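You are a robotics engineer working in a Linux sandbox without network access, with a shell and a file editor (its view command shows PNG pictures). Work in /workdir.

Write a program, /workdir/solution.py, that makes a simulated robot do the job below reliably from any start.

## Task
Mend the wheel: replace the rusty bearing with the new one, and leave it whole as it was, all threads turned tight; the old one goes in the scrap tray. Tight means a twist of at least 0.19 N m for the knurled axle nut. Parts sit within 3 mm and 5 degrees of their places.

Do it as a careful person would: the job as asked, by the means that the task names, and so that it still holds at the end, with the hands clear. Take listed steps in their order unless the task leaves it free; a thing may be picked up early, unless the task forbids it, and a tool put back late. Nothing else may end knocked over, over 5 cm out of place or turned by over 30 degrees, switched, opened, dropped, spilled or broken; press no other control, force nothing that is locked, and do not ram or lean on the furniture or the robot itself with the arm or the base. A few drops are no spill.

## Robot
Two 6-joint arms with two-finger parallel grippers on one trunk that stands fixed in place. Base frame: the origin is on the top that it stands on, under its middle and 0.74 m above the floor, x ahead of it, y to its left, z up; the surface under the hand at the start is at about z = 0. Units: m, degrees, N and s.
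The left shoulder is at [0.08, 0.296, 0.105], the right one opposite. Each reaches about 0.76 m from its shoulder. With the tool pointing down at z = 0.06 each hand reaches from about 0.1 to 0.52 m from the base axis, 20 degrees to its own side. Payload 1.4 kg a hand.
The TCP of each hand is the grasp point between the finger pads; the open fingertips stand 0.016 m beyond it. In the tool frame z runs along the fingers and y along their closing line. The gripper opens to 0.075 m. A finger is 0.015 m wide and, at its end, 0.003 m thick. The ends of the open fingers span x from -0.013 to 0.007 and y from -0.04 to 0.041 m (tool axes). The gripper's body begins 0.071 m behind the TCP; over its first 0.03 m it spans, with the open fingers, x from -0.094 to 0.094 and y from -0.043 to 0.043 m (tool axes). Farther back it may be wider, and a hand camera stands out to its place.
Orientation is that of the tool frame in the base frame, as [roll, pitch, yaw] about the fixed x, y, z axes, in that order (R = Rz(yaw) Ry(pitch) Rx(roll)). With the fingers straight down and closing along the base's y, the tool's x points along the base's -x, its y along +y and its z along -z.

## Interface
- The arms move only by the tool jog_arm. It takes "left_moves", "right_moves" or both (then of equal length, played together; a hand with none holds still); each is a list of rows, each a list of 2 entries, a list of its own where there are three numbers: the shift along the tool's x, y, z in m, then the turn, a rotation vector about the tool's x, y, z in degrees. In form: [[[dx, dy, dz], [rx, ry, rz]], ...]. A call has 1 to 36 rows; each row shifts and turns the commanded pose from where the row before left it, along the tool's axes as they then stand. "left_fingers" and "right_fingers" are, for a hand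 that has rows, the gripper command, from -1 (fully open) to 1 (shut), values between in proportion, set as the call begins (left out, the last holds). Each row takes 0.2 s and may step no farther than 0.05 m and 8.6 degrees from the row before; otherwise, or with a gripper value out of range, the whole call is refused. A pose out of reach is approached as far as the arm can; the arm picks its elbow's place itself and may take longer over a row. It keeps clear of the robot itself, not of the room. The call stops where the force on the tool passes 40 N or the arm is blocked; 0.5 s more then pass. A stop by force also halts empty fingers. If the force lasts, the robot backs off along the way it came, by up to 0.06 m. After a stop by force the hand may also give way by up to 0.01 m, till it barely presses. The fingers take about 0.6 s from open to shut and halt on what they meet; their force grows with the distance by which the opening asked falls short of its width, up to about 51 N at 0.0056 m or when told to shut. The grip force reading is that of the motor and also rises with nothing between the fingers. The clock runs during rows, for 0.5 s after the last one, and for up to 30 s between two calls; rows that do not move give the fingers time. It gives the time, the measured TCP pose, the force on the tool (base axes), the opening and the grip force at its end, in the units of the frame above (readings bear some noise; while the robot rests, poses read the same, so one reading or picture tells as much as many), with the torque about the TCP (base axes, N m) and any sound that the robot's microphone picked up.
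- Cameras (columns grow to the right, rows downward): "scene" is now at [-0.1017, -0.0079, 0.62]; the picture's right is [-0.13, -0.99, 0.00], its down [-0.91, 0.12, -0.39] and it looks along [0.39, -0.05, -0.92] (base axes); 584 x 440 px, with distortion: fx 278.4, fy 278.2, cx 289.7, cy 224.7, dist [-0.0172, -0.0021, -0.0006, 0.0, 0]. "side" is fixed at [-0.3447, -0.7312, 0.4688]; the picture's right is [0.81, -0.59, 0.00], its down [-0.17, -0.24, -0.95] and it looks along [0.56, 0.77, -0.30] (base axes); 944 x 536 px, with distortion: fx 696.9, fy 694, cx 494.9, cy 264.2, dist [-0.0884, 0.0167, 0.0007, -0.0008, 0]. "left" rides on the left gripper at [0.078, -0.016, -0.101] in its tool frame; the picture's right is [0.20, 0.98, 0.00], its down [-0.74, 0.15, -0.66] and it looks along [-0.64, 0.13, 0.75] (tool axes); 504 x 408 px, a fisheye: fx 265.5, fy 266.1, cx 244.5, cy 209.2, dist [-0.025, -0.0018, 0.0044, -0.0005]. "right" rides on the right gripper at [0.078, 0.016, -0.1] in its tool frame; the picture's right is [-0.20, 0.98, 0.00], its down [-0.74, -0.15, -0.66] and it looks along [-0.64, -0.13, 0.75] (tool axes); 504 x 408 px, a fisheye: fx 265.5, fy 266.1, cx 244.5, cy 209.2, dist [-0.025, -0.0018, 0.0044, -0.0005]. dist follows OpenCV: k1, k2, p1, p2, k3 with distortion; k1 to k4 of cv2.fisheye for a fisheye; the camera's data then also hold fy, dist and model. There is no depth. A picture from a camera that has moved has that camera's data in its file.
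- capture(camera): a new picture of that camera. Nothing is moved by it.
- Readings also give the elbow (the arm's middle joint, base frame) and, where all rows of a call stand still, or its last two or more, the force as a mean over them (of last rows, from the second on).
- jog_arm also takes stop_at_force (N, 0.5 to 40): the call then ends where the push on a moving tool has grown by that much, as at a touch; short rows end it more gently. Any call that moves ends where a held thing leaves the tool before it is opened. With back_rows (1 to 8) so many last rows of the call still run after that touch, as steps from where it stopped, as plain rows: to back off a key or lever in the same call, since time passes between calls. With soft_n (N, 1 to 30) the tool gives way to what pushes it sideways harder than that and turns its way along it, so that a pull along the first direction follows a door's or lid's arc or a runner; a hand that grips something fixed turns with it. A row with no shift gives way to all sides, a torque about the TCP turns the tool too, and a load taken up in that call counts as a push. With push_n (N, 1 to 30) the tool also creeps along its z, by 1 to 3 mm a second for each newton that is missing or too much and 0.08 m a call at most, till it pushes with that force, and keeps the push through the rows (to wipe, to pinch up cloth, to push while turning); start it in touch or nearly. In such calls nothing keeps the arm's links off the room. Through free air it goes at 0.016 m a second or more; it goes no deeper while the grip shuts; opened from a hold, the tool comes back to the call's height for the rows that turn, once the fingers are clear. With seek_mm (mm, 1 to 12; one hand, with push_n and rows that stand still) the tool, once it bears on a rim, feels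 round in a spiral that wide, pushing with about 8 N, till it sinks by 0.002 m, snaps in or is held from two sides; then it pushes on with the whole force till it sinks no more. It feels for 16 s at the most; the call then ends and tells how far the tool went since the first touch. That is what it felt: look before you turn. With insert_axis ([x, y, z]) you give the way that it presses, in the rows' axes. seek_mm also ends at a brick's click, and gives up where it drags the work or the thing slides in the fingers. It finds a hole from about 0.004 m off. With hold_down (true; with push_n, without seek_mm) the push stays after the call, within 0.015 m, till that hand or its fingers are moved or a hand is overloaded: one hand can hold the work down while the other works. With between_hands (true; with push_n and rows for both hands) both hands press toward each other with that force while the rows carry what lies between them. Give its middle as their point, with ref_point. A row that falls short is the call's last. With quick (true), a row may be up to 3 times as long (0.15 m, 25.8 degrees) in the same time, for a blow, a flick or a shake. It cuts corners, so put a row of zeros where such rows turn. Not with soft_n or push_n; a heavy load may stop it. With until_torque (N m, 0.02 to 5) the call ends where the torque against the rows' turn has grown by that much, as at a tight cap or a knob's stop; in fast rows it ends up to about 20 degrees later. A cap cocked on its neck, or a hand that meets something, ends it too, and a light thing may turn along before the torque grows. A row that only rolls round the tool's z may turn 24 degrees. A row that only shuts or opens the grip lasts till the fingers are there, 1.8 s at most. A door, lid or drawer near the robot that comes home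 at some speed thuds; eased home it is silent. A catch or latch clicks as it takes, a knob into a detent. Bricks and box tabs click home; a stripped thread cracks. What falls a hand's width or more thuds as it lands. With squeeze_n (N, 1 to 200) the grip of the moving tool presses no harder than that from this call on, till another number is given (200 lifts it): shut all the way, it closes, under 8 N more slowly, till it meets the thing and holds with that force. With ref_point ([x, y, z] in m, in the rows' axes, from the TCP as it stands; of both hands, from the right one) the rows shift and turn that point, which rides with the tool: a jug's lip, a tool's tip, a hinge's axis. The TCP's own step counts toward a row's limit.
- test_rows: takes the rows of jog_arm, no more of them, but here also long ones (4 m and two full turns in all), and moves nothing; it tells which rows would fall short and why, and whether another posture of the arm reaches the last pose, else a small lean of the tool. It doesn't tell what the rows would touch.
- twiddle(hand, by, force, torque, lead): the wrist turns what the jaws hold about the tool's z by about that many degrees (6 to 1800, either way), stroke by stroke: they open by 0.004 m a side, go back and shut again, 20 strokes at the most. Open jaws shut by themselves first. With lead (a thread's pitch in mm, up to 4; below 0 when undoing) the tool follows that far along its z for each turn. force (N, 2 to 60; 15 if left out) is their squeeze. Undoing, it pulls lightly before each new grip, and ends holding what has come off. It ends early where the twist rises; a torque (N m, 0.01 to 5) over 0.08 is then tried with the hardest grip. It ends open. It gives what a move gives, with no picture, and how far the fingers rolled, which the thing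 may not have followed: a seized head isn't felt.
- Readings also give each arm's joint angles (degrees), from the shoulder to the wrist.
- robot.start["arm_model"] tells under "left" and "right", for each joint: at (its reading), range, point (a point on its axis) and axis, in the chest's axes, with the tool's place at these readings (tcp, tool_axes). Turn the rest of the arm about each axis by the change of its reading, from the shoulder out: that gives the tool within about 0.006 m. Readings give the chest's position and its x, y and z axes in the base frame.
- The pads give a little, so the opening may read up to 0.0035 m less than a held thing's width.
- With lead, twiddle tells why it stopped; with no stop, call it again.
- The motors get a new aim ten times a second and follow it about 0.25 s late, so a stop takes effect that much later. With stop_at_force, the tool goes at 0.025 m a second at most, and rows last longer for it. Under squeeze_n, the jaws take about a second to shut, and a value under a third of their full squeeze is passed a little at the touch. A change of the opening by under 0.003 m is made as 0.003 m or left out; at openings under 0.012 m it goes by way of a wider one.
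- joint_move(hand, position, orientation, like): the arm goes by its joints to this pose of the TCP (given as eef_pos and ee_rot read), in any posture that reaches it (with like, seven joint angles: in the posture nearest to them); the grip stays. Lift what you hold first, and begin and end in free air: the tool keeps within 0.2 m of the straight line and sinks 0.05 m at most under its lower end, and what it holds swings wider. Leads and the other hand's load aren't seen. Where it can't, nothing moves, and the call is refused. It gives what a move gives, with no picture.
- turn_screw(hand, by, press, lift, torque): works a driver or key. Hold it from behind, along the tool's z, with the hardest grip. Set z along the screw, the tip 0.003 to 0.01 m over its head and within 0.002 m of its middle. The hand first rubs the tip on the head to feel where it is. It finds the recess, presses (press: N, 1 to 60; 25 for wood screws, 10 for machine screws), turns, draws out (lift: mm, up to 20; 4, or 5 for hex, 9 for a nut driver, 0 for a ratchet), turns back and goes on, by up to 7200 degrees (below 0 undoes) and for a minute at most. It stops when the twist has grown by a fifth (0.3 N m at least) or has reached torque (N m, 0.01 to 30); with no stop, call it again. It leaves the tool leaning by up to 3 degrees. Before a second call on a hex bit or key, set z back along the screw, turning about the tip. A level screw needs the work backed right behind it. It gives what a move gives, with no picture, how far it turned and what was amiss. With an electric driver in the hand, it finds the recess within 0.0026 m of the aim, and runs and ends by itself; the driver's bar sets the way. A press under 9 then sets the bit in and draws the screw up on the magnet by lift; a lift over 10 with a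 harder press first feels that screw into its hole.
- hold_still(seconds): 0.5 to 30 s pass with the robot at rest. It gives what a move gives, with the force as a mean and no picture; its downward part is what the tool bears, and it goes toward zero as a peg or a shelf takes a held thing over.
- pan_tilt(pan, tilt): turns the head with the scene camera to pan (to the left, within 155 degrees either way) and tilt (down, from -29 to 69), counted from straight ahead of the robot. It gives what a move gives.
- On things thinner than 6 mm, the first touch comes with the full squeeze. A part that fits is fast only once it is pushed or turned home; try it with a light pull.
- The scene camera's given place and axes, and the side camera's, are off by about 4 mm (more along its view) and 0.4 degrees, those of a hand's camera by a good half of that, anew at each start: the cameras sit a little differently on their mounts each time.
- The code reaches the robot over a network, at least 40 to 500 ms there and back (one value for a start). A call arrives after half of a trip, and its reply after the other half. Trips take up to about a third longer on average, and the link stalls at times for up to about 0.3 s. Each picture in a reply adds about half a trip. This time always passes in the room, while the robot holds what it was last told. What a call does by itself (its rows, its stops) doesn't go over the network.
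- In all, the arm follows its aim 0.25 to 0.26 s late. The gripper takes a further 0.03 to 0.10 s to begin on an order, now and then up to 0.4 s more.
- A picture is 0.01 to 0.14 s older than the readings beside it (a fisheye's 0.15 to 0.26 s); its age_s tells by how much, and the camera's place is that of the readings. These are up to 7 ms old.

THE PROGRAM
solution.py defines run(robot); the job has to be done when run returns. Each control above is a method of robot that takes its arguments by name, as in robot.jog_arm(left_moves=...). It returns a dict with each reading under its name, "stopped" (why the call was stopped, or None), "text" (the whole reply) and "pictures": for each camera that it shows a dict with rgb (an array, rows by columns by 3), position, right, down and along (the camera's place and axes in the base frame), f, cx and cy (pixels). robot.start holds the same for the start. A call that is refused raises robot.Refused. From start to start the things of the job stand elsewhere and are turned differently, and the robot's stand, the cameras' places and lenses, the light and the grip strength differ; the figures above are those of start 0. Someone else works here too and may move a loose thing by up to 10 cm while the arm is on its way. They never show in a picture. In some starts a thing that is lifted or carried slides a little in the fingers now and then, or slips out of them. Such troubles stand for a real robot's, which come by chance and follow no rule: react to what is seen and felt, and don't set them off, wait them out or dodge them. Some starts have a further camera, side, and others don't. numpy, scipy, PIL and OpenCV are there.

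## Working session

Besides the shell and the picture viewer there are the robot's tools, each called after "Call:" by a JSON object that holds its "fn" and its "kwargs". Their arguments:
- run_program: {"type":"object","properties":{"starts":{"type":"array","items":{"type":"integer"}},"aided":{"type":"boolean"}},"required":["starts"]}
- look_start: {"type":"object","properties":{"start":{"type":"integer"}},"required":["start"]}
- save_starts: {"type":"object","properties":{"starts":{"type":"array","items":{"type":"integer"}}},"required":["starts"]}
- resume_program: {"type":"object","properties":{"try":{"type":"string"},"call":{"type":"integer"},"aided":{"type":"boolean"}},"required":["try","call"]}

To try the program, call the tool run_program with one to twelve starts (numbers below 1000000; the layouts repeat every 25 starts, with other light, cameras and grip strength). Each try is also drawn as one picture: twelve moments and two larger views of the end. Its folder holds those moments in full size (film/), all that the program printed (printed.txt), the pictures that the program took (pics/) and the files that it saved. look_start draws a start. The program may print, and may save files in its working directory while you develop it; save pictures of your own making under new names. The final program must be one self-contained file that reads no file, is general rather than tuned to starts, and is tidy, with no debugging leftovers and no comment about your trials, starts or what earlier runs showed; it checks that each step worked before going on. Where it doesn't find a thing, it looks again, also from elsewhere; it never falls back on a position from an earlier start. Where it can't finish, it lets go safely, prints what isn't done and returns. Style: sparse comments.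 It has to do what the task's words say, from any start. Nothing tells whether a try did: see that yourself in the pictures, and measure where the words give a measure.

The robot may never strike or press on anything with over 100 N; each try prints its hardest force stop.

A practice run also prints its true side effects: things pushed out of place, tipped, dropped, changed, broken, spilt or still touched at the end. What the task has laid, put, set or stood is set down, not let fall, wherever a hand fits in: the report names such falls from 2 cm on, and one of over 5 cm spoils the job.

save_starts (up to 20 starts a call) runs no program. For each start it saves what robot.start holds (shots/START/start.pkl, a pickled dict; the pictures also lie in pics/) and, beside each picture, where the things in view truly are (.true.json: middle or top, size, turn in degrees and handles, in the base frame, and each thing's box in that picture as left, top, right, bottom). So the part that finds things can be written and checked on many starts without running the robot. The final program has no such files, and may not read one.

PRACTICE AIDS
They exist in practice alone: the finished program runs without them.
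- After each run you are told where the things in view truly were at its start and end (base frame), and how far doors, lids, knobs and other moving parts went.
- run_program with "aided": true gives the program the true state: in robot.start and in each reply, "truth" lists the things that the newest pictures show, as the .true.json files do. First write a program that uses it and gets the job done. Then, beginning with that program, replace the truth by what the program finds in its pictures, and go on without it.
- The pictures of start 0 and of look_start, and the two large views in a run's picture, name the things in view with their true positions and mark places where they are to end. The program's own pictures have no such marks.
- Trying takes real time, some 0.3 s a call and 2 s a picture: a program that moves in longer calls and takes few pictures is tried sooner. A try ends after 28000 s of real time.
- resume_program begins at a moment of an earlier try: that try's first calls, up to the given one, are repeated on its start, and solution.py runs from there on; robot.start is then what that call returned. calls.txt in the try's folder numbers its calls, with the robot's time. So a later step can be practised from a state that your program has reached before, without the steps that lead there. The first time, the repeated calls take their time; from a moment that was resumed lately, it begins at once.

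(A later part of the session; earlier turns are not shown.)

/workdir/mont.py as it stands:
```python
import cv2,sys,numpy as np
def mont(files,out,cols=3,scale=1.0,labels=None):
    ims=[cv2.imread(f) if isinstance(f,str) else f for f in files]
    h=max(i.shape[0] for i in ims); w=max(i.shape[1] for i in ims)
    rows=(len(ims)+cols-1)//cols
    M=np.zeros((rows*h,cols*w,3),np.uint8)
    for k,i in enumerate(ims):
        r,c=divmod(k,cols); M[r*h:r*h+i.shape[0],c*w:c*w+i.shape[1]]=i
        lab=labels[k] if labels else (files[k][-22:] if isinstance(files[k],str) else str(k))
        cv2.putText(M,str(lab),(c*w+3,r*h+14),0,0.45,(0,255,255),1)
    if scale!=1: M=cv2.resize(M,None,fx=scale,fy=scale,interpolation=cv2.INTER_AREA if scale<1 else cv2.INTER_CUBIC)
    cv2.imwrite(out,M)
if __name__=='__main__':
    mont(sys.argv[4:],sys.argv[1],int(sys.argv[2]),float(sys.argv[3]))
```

Call:
{"fn": "resume_program", "kwargs": {"try": "runs/054_start138", "call": 495, "aided": true}}

```text
start 138: the program ran to its end; ended at 1888 s after 392 calls; force stops 0; side effects: none; picture: runs/057_start138/film.png
truly, at the start (base frame, m): bearing middle [0.028, -0.146, 0.008], turned -109.0 degrees; sack truck wheel middle [0.165, -0.05, 0.071], turned -90.0 degrees; bearing middle [0.165, -0.05, 0.1], turned -90.0 degrees; spacer collar middle [0.165, -0.05, 0.113], turned -90.0 degrees; knurled axle nut middle [0.165, -0.05, 0.127], turned -90.0 degrees; hub cap middle [0.165, -0.05, 0.144], turned -90.0 degrees; scrap tray inside top [0.26, -0.32, 0.004], turned -90.0 degrees; scrap tray middle [0.26, -0.32, 0.018], turned -90.0 degrees; leaflet middle [0.436, 0.033, 0.133], turned -109.0 degrees; deadbolt middle [0.665, -0.11, 0.01], turned -11.0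 degrees; bolt keep middle [0.315, 0.65, 0.012], turned -86.0 degrees; way bar (green end pushed in: it drives in; red: o middle [0.514, 0.713, 0.108], slid to 0.005 (shut -0.005, open 0.005); electric cross screwdriver middle [0.519, 0.713, 0.159], turned -90.0 degrees; electric cross screwdriver shaft middle [0.52, 0.713, 0.055], turned to -0.0 degrees (shut 0.0, open 360.0); door key middle [0.429, 0.735, 0.042], turned -90.0 degrees
truly, at the end (base frame, m): bearing middle [0.165, -0.05, 0.042], turned 30.0 degrees; sack truck wheel middle [0.121, 0.518, 0.028], turned 60.0 degrees; bearing middle [0.246, 0.518, 0.021], turned 50.0 degrees; spacer collar middle [0.24, 0.448, 0.005], turned 25.0 degrees; knurled axle nut middle [0.353, 0.434, 0.008], turned 10.0 degrees; hub cap middle [0.282, 0.376, 0.009], turned 5.0 degrees; rusty bearing middle [0.257, -0.322, 0.012], turned -32.0 degrees; scrap tray inside top [0.26, -0.32, 0.004], turned -90.0 degrees; scrap tray middle [0.26, -0.32, 0.018], turned -90.0 degrees; bolt keep middle [0.315, 0.65, 0.012], turned -86.0 degrees; leaflet middle [0.436, 0.033, 0.133], turned -109.0 degrees; lock cover middle [0.305, 0.79, 0.007], turned -90.0 degrees; electric cross screwdriver middle [0.519, 0.713, 0.159], turned -90.0 degrees; way bar (green end pushed in: it drives in; red: o middle [0.514, 0.713, 0.108], slid to 0.005 (shut -0.005, open 0.005)
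truly, parts that move: way bar (green end pushed in: it drives in; red: o slides from -5 (shut) to 5 (open) mm: 5 at the start, 5 to 5 on the way, 5 at the end; electric cross screwdriver shaft turns from 0 (shut) to 360 (open) degrees: -0 at the start, -0 to -0 on the way, -0 at the end
the right hand cannot get to the outer bearing
outer bearing: the left hand cannot get to the outer bearing
outer bearing: the right hand camera does not find the outer bearing
outer bearing: the left hand cannot get to the outer bearing
outer bearing: the right hand cannot get to the outer bearing
Stopped: the outer bearing could not be put in its place. Not done: fitting the outer bearing, fitti
```

```bash
cd /workdir; cut -c1-150 runs/057_start138/log.txt | grep -v "  try\|route" | head -150; grep -n DROP runs/054_start138/log.txt
```

```text
   0 === step 15 outer call 473 real 1173
 874   fit base q=1.00 [ 0.1  0.5 -0.4] [ 0.2 -0. ] pic 1
 874   on axle outer bearing q=0.04 [-1.7  0.4 91.3] seat 92.0 lean 0.1
 874   fit base q=1.00 [ 0.   0.4 -0.5] [0.1 0. ] pic 1
 874   on axle outer bearing q=0.05 [ -1.7  -2.2 100.5] seat 92.0 lean 0.2
 874   fit base q=1.00 [ 0.1  0.5 -0.4] [0.2 0. ] pic 1
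 874   on axle outer bearing q=0.04 [ -4.    0.9 109.9] seat 92.0 lean 0.1
 874   fit base q=1.00 [ 0.1  0.5 -0.5] [0.1 0.1] pic 1
 874   on axle outer bearing q=0.01 [ -0.1   0.2 127.8] seat 92.0 lean 0.2
 874   examine [162. -50.  90.] TRUE [165 -50  34] t0 y29
 879   fit axle q=0.85 [-4.7  1.  -0.3] [1.4 0.4] pic 3
 879    look -25 ['0.53', '0.51'] pic 4
 890   fit axle q=0.86 [ 0.5 -0.4  0.3] [-0.2  0.3] pic 5
 890    look 25 ['0.58', '0.53'] pic 6
 902   fit axle q=0.84 [ 0.5 -0.9  0.9] [0.1 0.3] pic 7
 902   sweep [174. -47.   0.] True
 912   fit axle q=0.86 [-2.7  0.9 -1. ] [ 0.2 -0.3] pic 9
 912   sweep [162. -50.   0.] True
 912   examine [ 306.3 -156.5   10.7] TRUE [165 -50  34] t0 y29
 921    look -25 [] pic 12
 927    look 25 ['0.47', '0.45'] pic 13
 935   sweep [ 277.9 -127.6    0. ] True
 935   examine [ 101.9 -367.5   12.5] TRUE [165 -50  34] t0 y29
 942    look -25 ['0.63', '0.62'] pic 16
 942   examine [ 522.3 -372.7    9.7] TRUE [165 -50  34] t0 y29
 954   sweep [159.9 104.1   0. ] True
 954   examine [ 42.8 -26.8   5.5] TRUE [165 -50  34] t0 y29
 965    look -25 [] pic 20
 977    look 25 ['0.62', '0.62'] pic 21
 977    lie 0.62 0.15 score 0.42 lean 87 to -168 [-34.7 -87.4  -3.6]
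 977    lie 0.62 0.15 score 0.42 lean 86 to -171 [-34.6 -82.2  -2.3]
 977   sweep [ 3.1 87.6  0. ] False
 988   sweep [ -64.2 -163.5    0. ] True
 999   sweep [265.4 221.3   0. ] True
 999   examine [296.2 -44.5  23.9] TRUE [349 390  12] t90 y-95
1009    look -25 [] pic 25
1014    look 25 ['0.62', '0.57'] pic 26
1014    lie 0.62 0.22 score 0.44 lean 78 to -135 [ 294.  -125.7   24.5]
1014    lie 0.57 0.22 score 0.41 lean 78 to -135 [ 294.1 -126.7   23.2]
1014    lie 0.55 0.22 score 0.41 lean 78 to -135 [ 294.2 -128.    21.6]
1020    look 70 [] pic 27
1020    lie 0.62 0.22 score 0.44 lean 78 to -135 [ 294.  -125.7   24.5]
1020    lie 0.57 0.22 score 0.41 lean 78 to -135 [ 294.1 -126.7   23.2]
1020    lie 0.55 0.22 score 0.41 lean 78 to -135 [ 294.2 -128.    21.6]
1029    look -110 ['0.49'] pic 28
1029    lie 0.62 0.22 score 0.44 lean 78 to -135 [ 294.  -125.7   24.5]
1029    lie 0.57 0.22 score 0.41 lean 78 to -135 [ 294.1 -126.7   23.2]
1029    lie 0.55 0.22 score 0.41 lean 78 to -135 [ 294.2 -128.    21.6]
1029    lie 0.62 0.20 score 0.42 lean 81 to -135 [ 296.3 -132.5   27.5]
1029   examine [353.3 400.1  16.7] TRUE [165 -50  34] t0 y29
1042    look -25 ['0.80', '0.80'] pic 30
1053    look 25 ['0.66', '0.66'] pic 31
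1053    lie 0.80 0.68 score 0.77 lean 90 to 174 [352.8 398.   14.1]
1053    lie 0.80 0.68 score 0.77 lean 90 to 174 [352.7 398.   14.2]
1053    lie 0.80 0.68 score 0.76 lean 90 to 174 [352.8 398.   14.1]
1053    lie 0.79 0.68 score 0.76 lean 90 to 174 [352.7 398.   14.2]
1053    lie 0.79 0.69 score 0.76 lean 90 to 174 [352.7 398.   14.1]
1053    lie 0.79 0.68 score 0.76 lean 90 to 174 [352.6 397.9  14.4]
1053    lie 0.78 0.68 score 0.76 lean 90 to 174 [352.7 397.9  14.3]
1053    lie 0.78 0.68 score 0.75 lean 90 to 174 [352.6 397.9  14.4]
1053    lie 0.66 0.80 score 0.74 lean 92 to -5 [352.5 396.   15.9]
1053    lie 0.66 0.80 score 0.74 lean 92 to -5 [352.8 396.   15.6]
1053    lie 0.65 0.81 score 0.74 lean 92 to -5 [352.6 396.   15.8]
1053    lie 0.64 0.80 score 0.73 lean 92 to -5 [352.6 396.   15.9]
1053    lie 0.64 0.80 score 0.73 lean 92 to -5 [352.7 396.   15.7]
1053    lie 0.61 0.82 score 0.72 lean 91 to -4 [353.5 396.1  14.8]
1053   found [352.6 398.   -1.3] [-1.   0.1  0. ]
1064   approach [352.6 398.   -1.3] [ 1.2  0.5 -0.5  0.4  3.  -0.8]
1064   chose tilt -35 yaw -120 aside 0 room 18 passing 50 grade 11
1070   fit outer bearing fallen 0 q=0.54 [-1.2 -4.4  2.8] [-0.  -0.2] pic 32
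1073   fit outer bearing fallen 0 q=0.49 [-0.7 -1.2  3. ] [0.  0.1] pic 33
1076   settle [ 0.2 -0.  -0.4] [-0.1 -0.1  0.1]
1078   grip outer bearing gap 15.4 56.3 TRUE [349 391  12] t90 y-100
1082   fit hold q=0.09 [ 0.2 -0.5  0.1] [-0.  -0.2] pic 35
1091   fit hold q=0.29 [2.2 2.2 1.1] [-1.  -3.2] pic 36
1097   set down [259.7 538.5   7.3] depth 0.004 TRUE [257 532  13] t91 y51
1103   examine [252.8 529.9   0. ] TRUE [246 518  13] t90 y50
1108    look -25 ['0.63', '0.61'] pic 39
1119    look 25 ['0.56', '0.54'] pic 40
1119    lie 0.63 0.53 score 0.59 lean 85 to 139 [246.2 530.5  15.1]
1119    lie 0.61 0.52 score 0.58 lean 85 to 140 [246.2 530.2  15.4]
1119    lie 0.60 0.54 score 0.58 lean 85 to 139 [246.4 531.4  13.9]
1119    lie 0.60 0.53 score 0.58 lean 85 to 140 [245.9 528.8  17.1]
1119    lie 0.56 0.59 score 0.59 lean 87 to 140 [248.7 527.9  16.8]
1119    lie 0.54 0.59 score 0.58 lean 87 to 140 [248.9 528.   16.4]
1119    lie 0.52 0.59 score 0.57 lean 87 to 140 [249.4 528.4  15.6]
1119    lie 0.47 0.59 score 0.50 lean 87 to 141 [249.5 528.5  15.4]
1119    lie 0.45 0.60 score 0.53 lean 87 to 141 [249.6 528.5  15.3]
1119   found [248.4 528.1   1.3] [-0.8  0.6  0. ]
1130   approach [248.4 528.1   1.3] [ 1.2  0.5 -0.5  0.4  3.  -0.8]
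1130   chose tilt -35 yaw 90 aside 0 room 26 passing 52 grade 11
1136   fit outer bearing fallen 0 q=0.41 [-5.2 -6.9 -0.2] [0.5 0.6] pic 41
1142   sweep [248.4 528.1   0. ] True
1142   examine [253.1 528.8   9.3] TRUE [246 518  13] t90 y50
1152    look -25 ['0.63', '0.61'] pic 44
1163    look 25 ['0.53', '0.52'] pic 45
1163    lie 0.63 0.54 score 0.59 lean 85 to 139 [245.9 530.8  15.1]
1163    lie 0.61 0.52 score 0.57 lean 85 to 139 [246.  530.9  14.9]
1163    lie 0.60 0.53 score 0.58 lean 85 to 139 [246.  531.1  14.8]
1163    lie 0.53 0.60 score 0.58 lean 88 to 140 [250.7 527.1  14.9]
1163    lie 0.52 0.62 score 0.58 lean 88 to 140 [251.2 527.4  14.1]
1163    lie 0.51 0.62 score 0.57 lean 88 to 140 [251.  527.3  14.5]
1163   found [245.4 531.2  -0.3] [-0.8  0.7  0.1]
1174   approach [245.4 531.2  -0.3] [ 1.2  0.5 -0.5  0.4  3.  -0.8]
1174   chose tilt -35 yaw 90 aside 0 room 28 passing 52 grade 11
1180   fit outer bearing fallen 0 q=0.39 [-2.8 -9.7  0.9] [-1.1 -1.1] pic 46
1186   sweep [245.4 531.2  -0. ] True
1186   examine [378.8 677.8   4.1] TRUE [246 518  13] t90 y50
1196    look -25 ['0.61', '0.56'] pic 49
1207    look 25 ['0.61', '0.61'] pic 50
1219    look 70 ['0.54', '0.49'] pic 51
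1219    lie 0.61 0.54 score 0.47 lean 47 to 94 [312.9 644.3  11.3]
1219    lie 0.61 0.59 score 0.50 lean 47 to 94 [311.4 644.9  10.4]
1219   found [311.2 648.7  -1.6] [-0.   0.7  0.7]
1232   approach [311.2 648.7  -1.6] [ 1.2  0.5 -0.5  0.4  3.  -0.8]
1232   chose tilt 5 yaw 40 aside 0 room 125 passing 55 grade 11
1237   fit outer bearing fallen 0 q=0.09 [-10.5   0.4   1.9] [-1.5  0.2] pic 52
1241   sweep [311.2 648.7  -0. ] True
1250   sweep [277.9 727.8   0. ] True
1258   sweep [159.9 496.1   0. ] True
1267   sweep [508.1 472.1   0. ] True
1275   sweep [265.4 378.9   0. ] True
1275   examine [413.9 264.1  24.2] TRUE [246 518  13] t90 y50
1285    look -25 ['0.59', '0.58'] pic 59
1293    look 25 [] pic 60
1293    lie 0.59 0.35 score 0.41 lean 48 to -19 [384.4 207.5  30.4]
1293    lie 0.58 0.57 score 0.52 lean 51 to -19 [385.6 201.3  24.9]
1293    lie 0.51 0.56 score 0.48 lean 51 to -19 [385.7 202.9  25.8]
1293   found [389.1 200.1  12.3] [ 0.7 -0.3  0.6]
1299   approach [389.1 200.1  12.3] [ 1.2  0.5 -0.5  0.4  3.  -0.8]
outer bearing: the left hand cannot get to the outer bearing
1311   sweep [352.6 398.   -0. ] True
1311   examine [234.3 605.6  20.6] TRUE [246 518  13] t90 y50
1322   sweep [277.9 127.8   0. ] True
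1322   examine [385.1 196.2  24.1] TRUE [165 -50  34] t0 y29
1332    look -25 ['0.63'] pic 65
1332   examine [ 67.7 214.6  16.5] TRUE [165 -50  34] t0 y29
1340    look 25 [] pic 67
1340   sweep [-64.2 163.7   0. ] False
1352   fit axle q=0.80 [ 3.9  4.1 -0.1] [ 0.7 -1.2] pic 68
1352   sweep [162. -50.   0.] True
1352   examine [335.7  60.9  20.3] TRUE [165 -50  34] t0 y29
1361    look -25 ['0.56', '0.53'] pic 71
1369    look 25 ['0.52', '0.50'] pic 72
1379    look -70 ['0.47', '0.45'] pic 73
1379    lie 0.56 0.39 score 0.41 lean 44 to -15 [322.   10.5  14.3]
1395    look 110 ['0.54', '0.54'] pic 74
1395    lie 0.56 0.39 score 0.41 lean 44 to -15 [322.   10.5  14.3]
1395    lie 0.52 0.47 score 0.47 lean 82 to 165 [329.2  35.6  17.9]
1395    lie 0.50 0.50 score 0.48 lean 83 to 165 [323.5  15.   16.4]
265: 866 DROP outer bearing from [174.5 -46.7 157.9] to [(array([165., -50.,  42.]), 0), (array([344., 337.,  21.]), 90)] axle -0.05 pic 128
```

View /workdir/runs/057_start138/film.png

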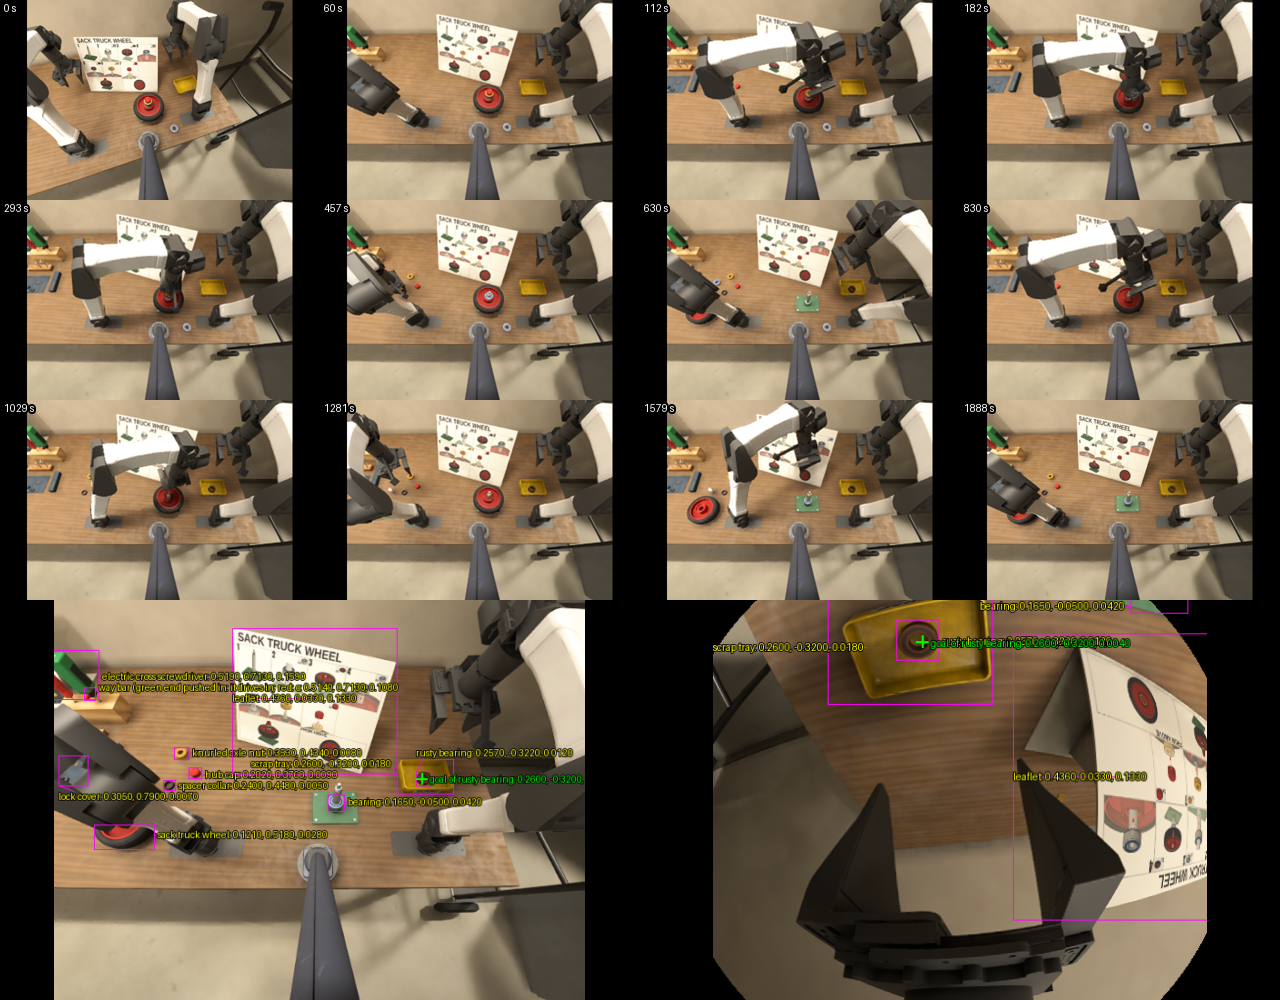

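```bash
cd /workdir; cat t_pics.py; python3 t_pics.py 3 1 057_start138:32,33,39,40,41,46
```

```text
import sys,glob,os,cv2,numpy as np
from mont import mont
def pic(run,n):
    fs=sorted((f for f in glob.glob(f'/workdir/runs/{run}/pics/*.png') if not os.path.basename(f).startswith('000')),key=lambda f:int(os.path.basename(f).split('_')[0]))
    return fs[n-1]
if __name__=='__main__':
    ims=[];labs=[]
    for a in sys.argv[3:]:
        run,ns=a.split(':')
        for n in ns.split(','): ims.append(cv2.resize(cv2.imread(pic(run,int(n))),(504,408))); labs.append(run[-3:]+' '+n)
    mont(ims,'m.png',int(sys.argv[1]),float(sys.argv[2]),labs)
```

```bash
cd /workdir; cat src/b_parts.py src/c_see.py
```

```text
# The parts

RED, DARK, STEEL, BLUE, GOLD, GREEN, RUST, NONE, OUTSIDE, MIRROR = range(10)


class Shape:
    """A turned part; its outline is given as (radius, height, material of the face that follows) in mm."""

    def __init__(self, *outline):
        points = np.array(outline, float)
        self.a = points[:, :2] / 1000
        self.b = np.roll(self.a, -1, axis=0)
        self.material = points[:, 2].astype(int)
        self.radius, self.height = self.a.max(0)

    def cast(self, o, d):
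        (r0, z0), (r1, z1) = self.a.T, self.b.T
        flat = z1 == z0
        k = (r1 - r0) / np.where(flat, 1, z1 - z0)
        dz = np.where(np.abs(d[:, 2:]) < 1e-9, 1e-9, d[:, 2:])
        dd, od, oo = (d[:, :2] ** 2).sum(1, keepdims=True), d[:, :2] @ o[:2, None], o[:2] @ o[:2]
        m = r0 + k * (o[2] - z0)
        A, B, C = dd - (k * dz) ** 2, od - m * k * dz, oo - m * m
        with np.errstate(invalid='ignore', divide='ignore'):
            root = np.sqrt(B * B - A * C)
            best = np.full(A.shape, np.inf)
            for t in ((-B - root) / A, (-B + root) / A):
                z = o[2] + t * dz
                best = np.where(~flat & (t > 0) & ((z - z0) * (z - z1) <= 0), np.minimum(best, t), best)
            t = (z0 - o[2]) / dz
            r = np.sqrt(oo + 2 * t * od + t * t * dd)
            best = np.where(flat & (t > 0) & ((r - r0) * (r - r1) <= 0), t, best)
        return best.min(1), self.material[best.argmin(1)]

    def contour(self, eye, spacing):
        """Points and tangents of its circles and of its flanks' outlines as seen from eye."""
        P, T = [], []
        for (r0, z0), (r1, z1) in zip(self.a, self.b):
            if r0 > 0:
                a = np.linspace(0, 2 * np.pi, int(np.clip(2 * np.pi * r0 / spacing, 16, 120)), endpoint=False)
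                P.append(np.c_[r0 * np.cos(a), r0 * np.sin(a), np.full(len(a), z0)])
                T.append(np.c_[-np.sin(a), np.cos(a), 0 * a])
            if abs(z1 - z0) > 0.002 and r0 > 0:
                c = (r0 + (r1 - r0) / (z1 - z0) * (eye[2] - z0)) / (norm(eye[:2]) + 1e-9)
                for side in (-1, 1) if abs(c) < 1 else ():
                    a = np.arctan2(eye[1], eye[0]) + side * np.arccos(c)
                    p0, p1 = (np.array([r * np.cos(a), r * np.sin(a), z]) for r, z in ((r0, z0), (r1, z1)))
                    n = int(abs(z1 - z0) / spacing) + 1
                    P.append(p0 + np.outer(np.arange(n) + 0.5, p1 - p0) / n)
                    T.append(np.tile(unit(p1 - p0), (n, 1)))
        return np.vstack(P), np.vstack(T)


class Body:
    """Shapes on one axis, each with the height of its foot."""

    def __init__(self, shapes, foot, axis=UP):
        self.shapes, self.foot, self.axis = shapes, np.array(foot, float), np.array(axis, float)
        self.middle = max((z + 0.75 * s.height for s, z in shapes if s is not AXLE), default=0.0)
        self.spread = np.zeros((5, 5))

    def at(self, z):
        return self.foot + z * self.axis

    @property
    def centre(self):
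        return self.at(self.middle)

    @property
    def lean(self):
        return np.degrees(np.arccos(np.clip(self.axis[2], -1, 1)))

    def carried(self, p, R):
        return Body(self.shapes, p + R @ self.foot, R @ self.axis)

    def within(self, p, R):
        return self.carried(-R.T @ p, R.T)

    def distance(self, P):
        z = (P - self.foot) @ self.axis
        r = norm(P - self.foot - np.outer(z, self.axis), axis=1)
        outlines = [np.float32(shape.a + [0, foot]) for shape, foot in self.shapes]
        return -np.max([[cv2.pointPolygonTest(outline, point, True) for point in zip(r, z)] for outline in outlines], axis=0)

    def cast(self, eye, d):
        """Depth and material along each ray. A polished flank mirrors the table, unless it is tipped toward the ceiling."""
        F = frame(self.axis)
        t, m = map(np.array, zip(*(s.cast((eye - self.at(z)) @ F, d @ F) for s, z in self.shapes)))
        m[m == MIRROR] = STEEL if abs(self.axis[2]) < 0.7 else NONE
        return t.min(0), m[t.argmin(0), np.arange(len(d))]

    def contour(self, eye, spacing):
        F = frame(self.axis)
        found = [(*s.contour((eye - self.at(z)) @ F, spacing), z) for s, z in self.shapes]
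        return np.vstack([P @ F.T + self.at(z) for P, _, z in found]), np.vstack([T @ F.T for _, T, _ in found])


class Part:
    """seat: height of its foot on the axle; the pads take it at the height grip, where it is so wide."""

    def __init__(self, name, shape, seat, grip, width, weight=0.0, play=0.013):
        self.name, self.shape, self.seat, self.grip, self.width, self.weight = name, shape, seat, grip, width, weight
        self.opening = min(width + 2 * play, 0.075)

    def body(self, foot, axis=UP):
        return Body([(self.shape, 0.0)], foot, axis)

    def lying(self, place, axis):
        """The part with that axis, lying where the pads would take it if it stood on place."""
        half = self.shape.height / 2
        return self.body(place + self.grip * UP - (half + (self.grip - half) * axis[2]) * axis, axis)

    def place_of(self, body):
        return body.foot - self.lying(0 * UP, body.axis).foot


def ring(bore, radius, height, material):
    return Shape(*((r, z, material) for r, z in (
        (bore + 1, 0), (bore, 1), (bore, height - 1), (bore + 1, height),
        (radius - 1, height), (radius, height - 1), (radius, 1), (radius - 1, 0))))


AXLE = Shape((0, 143, STEEL), (5, 143, NONE), (5, 128, STEEL), (8, 128, NONE), (8, 119, NONE), (10, 117, NONE),
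             (10, 34, NONE), (0, 34, NONE))
STAND = Shape((0, 34, GREEN), (18, 34, GREEN), (18, 8, GREEN), (48, 8, GREEN), (48, 0, GREEN), (0, 0, GREEN))
BEARING = Shape((10.5, 1, NONE), (10.5, 15, NONE), (11.2, 16, STEEL), (13, 16, BLUE), (18, 16, STEEL), (20.2, 16, MIRROR),
                (21, 15, MIRROR), (21, 1, MIRROR), (20.2, 0, STEEL), (18, 0, BLUE), (13, 0, STEEL), (11.2, 0, NONE))
BEARING_ON_EDGE = ring(0, 12, 16, STEEL)
RUSTY = Part('rusty bearing', ring(10.5, 21, 16, RUST), 0.034, 0.0085, 0.041)
SPARE = Part('new bearing', BEARING, 0.034, 0.009, 0.041, play=0.01)
WHEEL = Part('wheel', Shape(
    (21.5, 49, RED), (21.5, 56, RED), (27, 56, RED), (27, 31, RED), (55, 31, RED), (55, 46, RED), (61, 46, DARK),
    (72, 47, DARK), (78.5, 41, DARK), (80, 28, DARK), (78.5, 15, DARK), (72, 9, DARK), (61, 10, RED), (55, 10, RED),
    (55, 25, RED), (27, 25, RED), (27, 0, RED), (21.5, 0, RED), (21.5, 7, RED), (14, 7, RED), (14, 49, RED)),
    0.043, 0.043, 0.053, weight=5.2)
OUTER = Part('outer bearing', BEARING, 0.092, 0.0155, 0.041)
COLLAR = Part('collar', ring(10.4, 15.8, 10, DARK), 0.108, 0.009, 0.031)
NUT = Part('nut', Shape((8.7, 0, GOLD), (8.7, 16, GOLD), (19.1, 16, GOLD), (19.8, 15.3, GOLD), (19.8, 4, GOLD), (16, 4, GOLD),
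                        (16, 0, GOLD)), 0.119, 0.011, 0.039)
CAP = Part('cap', Shape((0, 18, RED), (11.8, 18, RED), (14.8, 15, RED), (14.8, 0, RED), (5, 0, RED), (5, 10, RED), (0, 10, RED)),
           0.135, 0.0115, 0.029)
PITCH = 0.0015
TRAY_HALF, TRAY_RIM, TRAY_FLOOR = np.array([0.07, 0.05]), 0.036, 0.004
LEAFLET_HALF, LEAFLET_DEPTH, LEAFLET_TOP, LEAFLET_SLOPE = 0.21, 0.2, 0.265, np.radians(63)


# Seeing

WOOD = np.array([0.16, -0.2])


def tint(rgb):
    return np.log((rgb[..., ::2] + 6) / (rgb[..., 1:2] + 6))


def balance(colour, true_tint):
    u, v = np.exp(np.clip(true_tint - tint(colour), -0.25, 0.25))
    return np.array([u, 1, v], np.float32)


def materials(rgb):
    """How much each colour is like each material."""
    (u, v), top = np.moveaxis(tint(rgb), -1, 0), rgb.max(-1)
    grey = ramp(u - v, 0.33, 0.15) * ramp(np.abs(u), 0.3, 0.15) * ramp(v - u, 0.45, 0.2)
    red = ramp(u + np.minimum(v, 0), 0.15, 0.45)
    return np.stack([
        red,
        np.maximum(ramp(top, 130, 70) * grey, ramp(top, 42, 26) * (1 - red)),
        ramp(top, 60, 120) * grey,
        ramp(v - u, 0.1, 0.45),
        ramp(v, -0.4, -0.7) * ramp(u + v, 0.1, -0.2),
        ramp(u, -0.14, -0.3) * ramp(v, 0.2, 0.05),
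        ramp(u + v, -0.03, 0.06) * ramp(u, 0.0, 0.06) * ramp(u, 0.65, 0.45),
        0 * u], -1)


class View:
    def __init__(self, pic, gain=1.0):
        self.rgb = cv2.GaussianBlur(np.asarray(pic['rgb'], np.float32) * gain, (0, 0), 0.6)
        self.eye = np.array(pic['position'], float)
        self.R = Rotation.from_matrix(np.column_stack([pic['right'], pic['down'], pic['along']])).as_matrix()
        self.f = np.array([pic['f'], pic.get('fy', pic['f'])])
        self.c = np.array([pic['cx'], pic['cy']])
        self.k = np.r_[pic.get('dist', []), np.zeros(5)][:5]
        self.fisheye = pic.get('model') == 'fisheye'
        self.hidden = np.zeros(self.rgb.shape[:2], np.uint8)

    def carry(self, p, R):
        self.eye, self.R = p + R @ self.eye, R @ self.R

    def distort(self, x):
        k, r2 = self.k, np.minimum((x ** 2).sum(-1, keepdims=True), 3.0)
        if self.fisheye:
            return x * (1 + r2 * (k[0] + r2 * (k[1] + r2 * (k[2] + r2 * k[3]))))
        p = k[[3, 2]]
        return x * (1 + r2 * (k[0] + r2 * (k[1] + r2 * k[4])) + 2 * (x @ p)[..., None]) + r2 * p

    def project(self, P):
        X = (P - self.eye) @ self.R
        if self.fisheye:
            r = norm(X[..., :2], axis=-1, keepdims=True) + 1e-12
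            x = X[..., :2] / r * np.minimum(np.arctan2(r, X[..., 2:]), 1.6)
        else:
            x = X[..., :2] / np.maximum(X[..., 2:], 1e-3)
        return self.distort(x) * self.f + self.c

    def pixel(self, p):
        return norm(p - self.eye) / self.f[0]

    def rays(self, uv):
        x = y = (uv - self.c) / self.f
        for _ in range(6):
            x = x + y - self.distort(x)
        t = norm(x, axis=-1, keepdims=True) + 1e-12
        d = np.concatenate([x * np.sin(t) / t, np.cos(t)] if self.fisheye else [x, 1 + 0 * t], -1)
        return unit(d) @ self.R.T

    def sample(self, uv, image=None):
        u, v = np.moveaxis(uv.astype(np.float32), -1, 0)
        return cv2.remap(self.rgb if image is None else image, u, v, cv2.INTER_LINEAR, borderMode=cv2.BORDER_REPLICATE)

    def usable(self, uv):
        h, w = self.hidden.shape
        ok = (uv > 3).all(-1) & (uv < [w - 4, h - 4]).all(-1)
        if self.fisheye:
            ok &= norm((uv - self.c) / self.f, axis=-1) < 0.95
        ij = np.rint(uv * ok[..., None]).astype(int)
        return ok & (self.hidden[ij[..., 1], ij[..., 0]] == 0)

    def hide(self, P):
        hull = cv2.convexHull(np.rint(self.project(P)).astype(np.int32))
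        cv2.fillConvexPoly(self.hidden, hull, 1)
        cv2.polylines(self.hidden, [hull], True, 1, 5)


def level_grid(half, step):
    a = step * np.arange(-int(half / step), int(half / step) + 1)
    return np.stack(np.meshgrid(a, a, [0.0], indexing='ij'), -1)[:, :, 0]


class Plan:
    """A picture redrawn from above, on the level of the point centre."""

    def __init__(self, view, centre, half, step):
        self.points, self.step = centre + level_grid(half, step), step
        uv = view.project(self.points)
        self.rgb, self.seen = view.sample(uv), view.usable(uv).astype(np.float32)
        self.like = materials(self.rgb)

    def mean(self, values, mask):
        total, count = (cv2.filter2D(np.float32(x), -1, np.float32(mask), borderType=cv2.BORDER_CONSTANT)
                        for x in (values * self.seen, self.seen))
        return total / np.maximum(count, 0.6 * mask.sum())

    def match(self, labels):
        """How well a pattern of materials fits around each point."""
        kinds = np.unique(labels[labels < NONE])
        return np.mean([self.mean(self.like[..., m], labels == m) - self.mean(self.like[..., m], (labels != m) & (labels < OUTSIDE))
                        for m in kinds], axis=0)

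    def rounds(self, shape, count=4):
        """The likeliest places of an upright shape, with their scores."""
        grid = level_grid(shape.radius + 0.012, self.step)
        t, labels = shape.cast(10 * UP, unit(grid.reshape(-1, 3) - 10 * UP))
        labels = np.where(np.isfinite(t), labels, NONE).reshape(grid.shape[:2])
        score, found = self.match(np.where(norm(grid, axis=-1) > shape.radius + 0.012, OUTSIDE, labels)), []
        for _ in range(count):
            place = self.points.reshape(-1, 3)[score.argmax()]
            found.append((score.max(), place * LEVEL))
            score = np.where(norm(self.points - place, axis=-1) < 1.5 * shape.radius, -1, score)
        return found

    def oblong(self, material, half, band, yaws):
        """The best place and yaw of a rectangle; band is the other-coloured margin behind, ahead and at the sides."""
        grid, best = level_grid(norm(half) + 1.5 * max(band), self.step), (-1, None, None)
        for yaw in yaws:
            x, y = grid @ toward(yaw), np.abs(grid @ toward(yaw + 90))
            around = (x > -half[0] - band[0]) & (x < half[0] + band[1]) & (y < half[1] + band[2])
            score = self.match(np.where((np.abs(x) < half[0]) & (y < half[1]), material, np.where(around, NONE, OUTSIDE)))
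            if score.max() > best[0]:
                best = score.max(), self.points.reshape(-1, 3)[score.argmax()] * LEVEL, yaw
        return best


def cast(view, bodies, uv):
    d = view.rays(uv)
    t, m = np.full(len(d), np.inf), np.full(len(d), NONE)
    for body in bodies:
        tb, mb = body.cast(view.eye, d)
        m, t = np.where(tb < t, mb, m), np.minimum(t, tb)
    return t, m


def borders(view, body, others, creases):
    """The body's visible borders: points, normals in the picture and the materials on both sides.
    Creases are the edges that have the same material on both sides."""
    P, T = body.contour(view.eye, 3 * view.pixel(body.centre))
    uv = view.project(P)
    n = unit(view.project(P + 1e-4 * T) - uv + 1e-12)[:, ::-1] * [1, -1]
    P, uv, n = (x[view.usable(uv)] for x in (P, uv, n))
    bodies = [body, *others]
    (ta, a), (tb, b) = (cast(view, bodies, uv + s * n) for s in (-0.15, 0.15))
    depth = norm(P - view.eye, axis=1) - np.minimum(ta, tb)
    keep = np.where(a != b, depth < 0.004, creases & (depth < 0.001))
    P, uv, n, a, b = (x[keep] for x in (P, uv, n, a, b))
    keep = (cast(view, bodies, uv - 2 * n)[1] == a) & (cast(view, bodies, uv + 2 * n)[1] == b)
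    return [x[keep] for x in (P, n, a, b)]


def find_steps(view, uv, n, a, b, reach):
    """The offset along each normal to the best step from material a to b, and how clear that is."""
    t = np.arange(-reach - 3, reach + 3.25, 0.5)
    colour = view.sample(uv[:, None] + t[:, None] * n[:, None])
    like, row = materials(colour), np.arange(len(uv))
    side = like[row, :, a] - like[row, :, b]
    k = np.arange(6, len(t) - 6)
    step, shading = (sum(x[:, k - s] - x[:, k + s] for s in (2, 3, 4)) for x in (side, np.log(colour.max(-1) + 10)))
    step = step / np.where((a == NONE) | (b == NONE), 3, 4.5)[:, None]
    step[a == b] = (0.7 * np.abs(shading) * np.maximum(like[row, :, a][:, k], (a == NONE)[:, None]))[a == b].clip(0, 0.7)
    root = np.sqrt(colour + 4)
    change = norm(root[:, 2:] - root[:, :-2], axis=2)
    best = (np.maximum(step, 0) * np.sqrt(change[:, k - 1]) * (1 - 0.5 * (t[k] / reach) ** 2)).argmax(1)
    profile = colour[row[:, None], k[best, None] + np.arange(-4, 5)]
    jump = profile[:, -1] - profile[:, 0]
    slope = np.maximum((np.diff(profile, axis=1) * jump[:, None]).sum(2), 0) ** 2 + 1e-9
    offset = t[k[best]] + slope @ (np.arange(-3.5, 4) * 0.5) / slope.sum(1)
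    return offset, ramp(step[row, best], 0.1, 0.5) * ramp(norm(jump, axis=1), 6, 20)


def track(view, body, others=(), reaches=(12, 6, 3, 2, 2), loose=0.01, lean=4.0, creases=False):
    """Fits the body's place and axis to the picture; returns the share of its borders that were found."""
    centre0, axis0 = body.centre, body.axis
    F = frame(axis0)[:, :2]
    prior = 1 / np.r_[[loose] * 3, [np.radians(lean)] * 2] ** 2
    TRACKS.append(trace(view, body, others, reaches, loose, lean))  #DEV
    for reach in reaches:
        P, n, a, b = borders(view, body, others, creases)
        if len(P) < 12:
            return 0.0
        uv = view.project(P)
        offset, clear = find_steps(view, uv, n, a, b, reach)
        moves = [*np.eye(3)] + [np.cross(w, P - body.centre) for w in F.T]
        J = np.column_stack([((view.project(P + 1e-5 * m) - uv) * n).sum(1) / 1e-5 for m in moves])
        drift = np.r_[body.centre - centre0, np.cross(axis0, body.axis) @ F]
        x = np.zeros(5)
        for scale in np.geomspace(reach, max(0.4, reach / 8), 8):
            w = clear / (1 + ((offset - J @ x) / scale) ** 2) ** 2 / max(1, scale) ** 2 * min(1, 100 / len(P))
            information = J.T @ (J * w[:, None]) + np.diag(prior)
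            x = np.linalg.solve(information, J.T @ (w * offset) - prior * drift)
        centre = body.centre + x[:3]
        body.axis = unit(rotv(F @ x[3:]) @ body.axis)
        body.foot = centre - body.middle * body.axis
    T = np.eye(5)
    T[3:, 3:] = np.cross(F.T, body.axis).T[:2]
    body.spread = T @ np.linalg.inv(information) @ T.T
    view.last = (P, uv, n, a, b, offset, clear, offset - J @ x)  #DEV
    whole = creases * 2.5 * body.shapes[0][0].radius / view.pixel(body.centre)
    return float(clear @ (np.abs(offset - J @ x) < 1.0)) / max(len(P), whole)


def leaning(lean, heading):
    return np.cos(np.radians(lean)) * UP + np.sin(np.radians(lean)) * toward(heading)


def tumble(view, part, middle, axes, others, **options):
    """The different fits of the part around that point, beginning from each of the axes, as (quality, body)."""
    fits, height = [], part.shape.height
    for axis in axes:
        seen = part.body(middle - height / 2 * axis, axis)
        quality = track(view, seen, others, creases=True, **options)
        if part not in (NUT, CAP) and seen.axis[2] < 0:
            seen = part.body(seen.at(height), -seen.axis)
        if not any(better >= quality and other.axis @ seen.axis > 0.98 for better, other in fits):
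            fits.append((quality, seen))
    return fits
```

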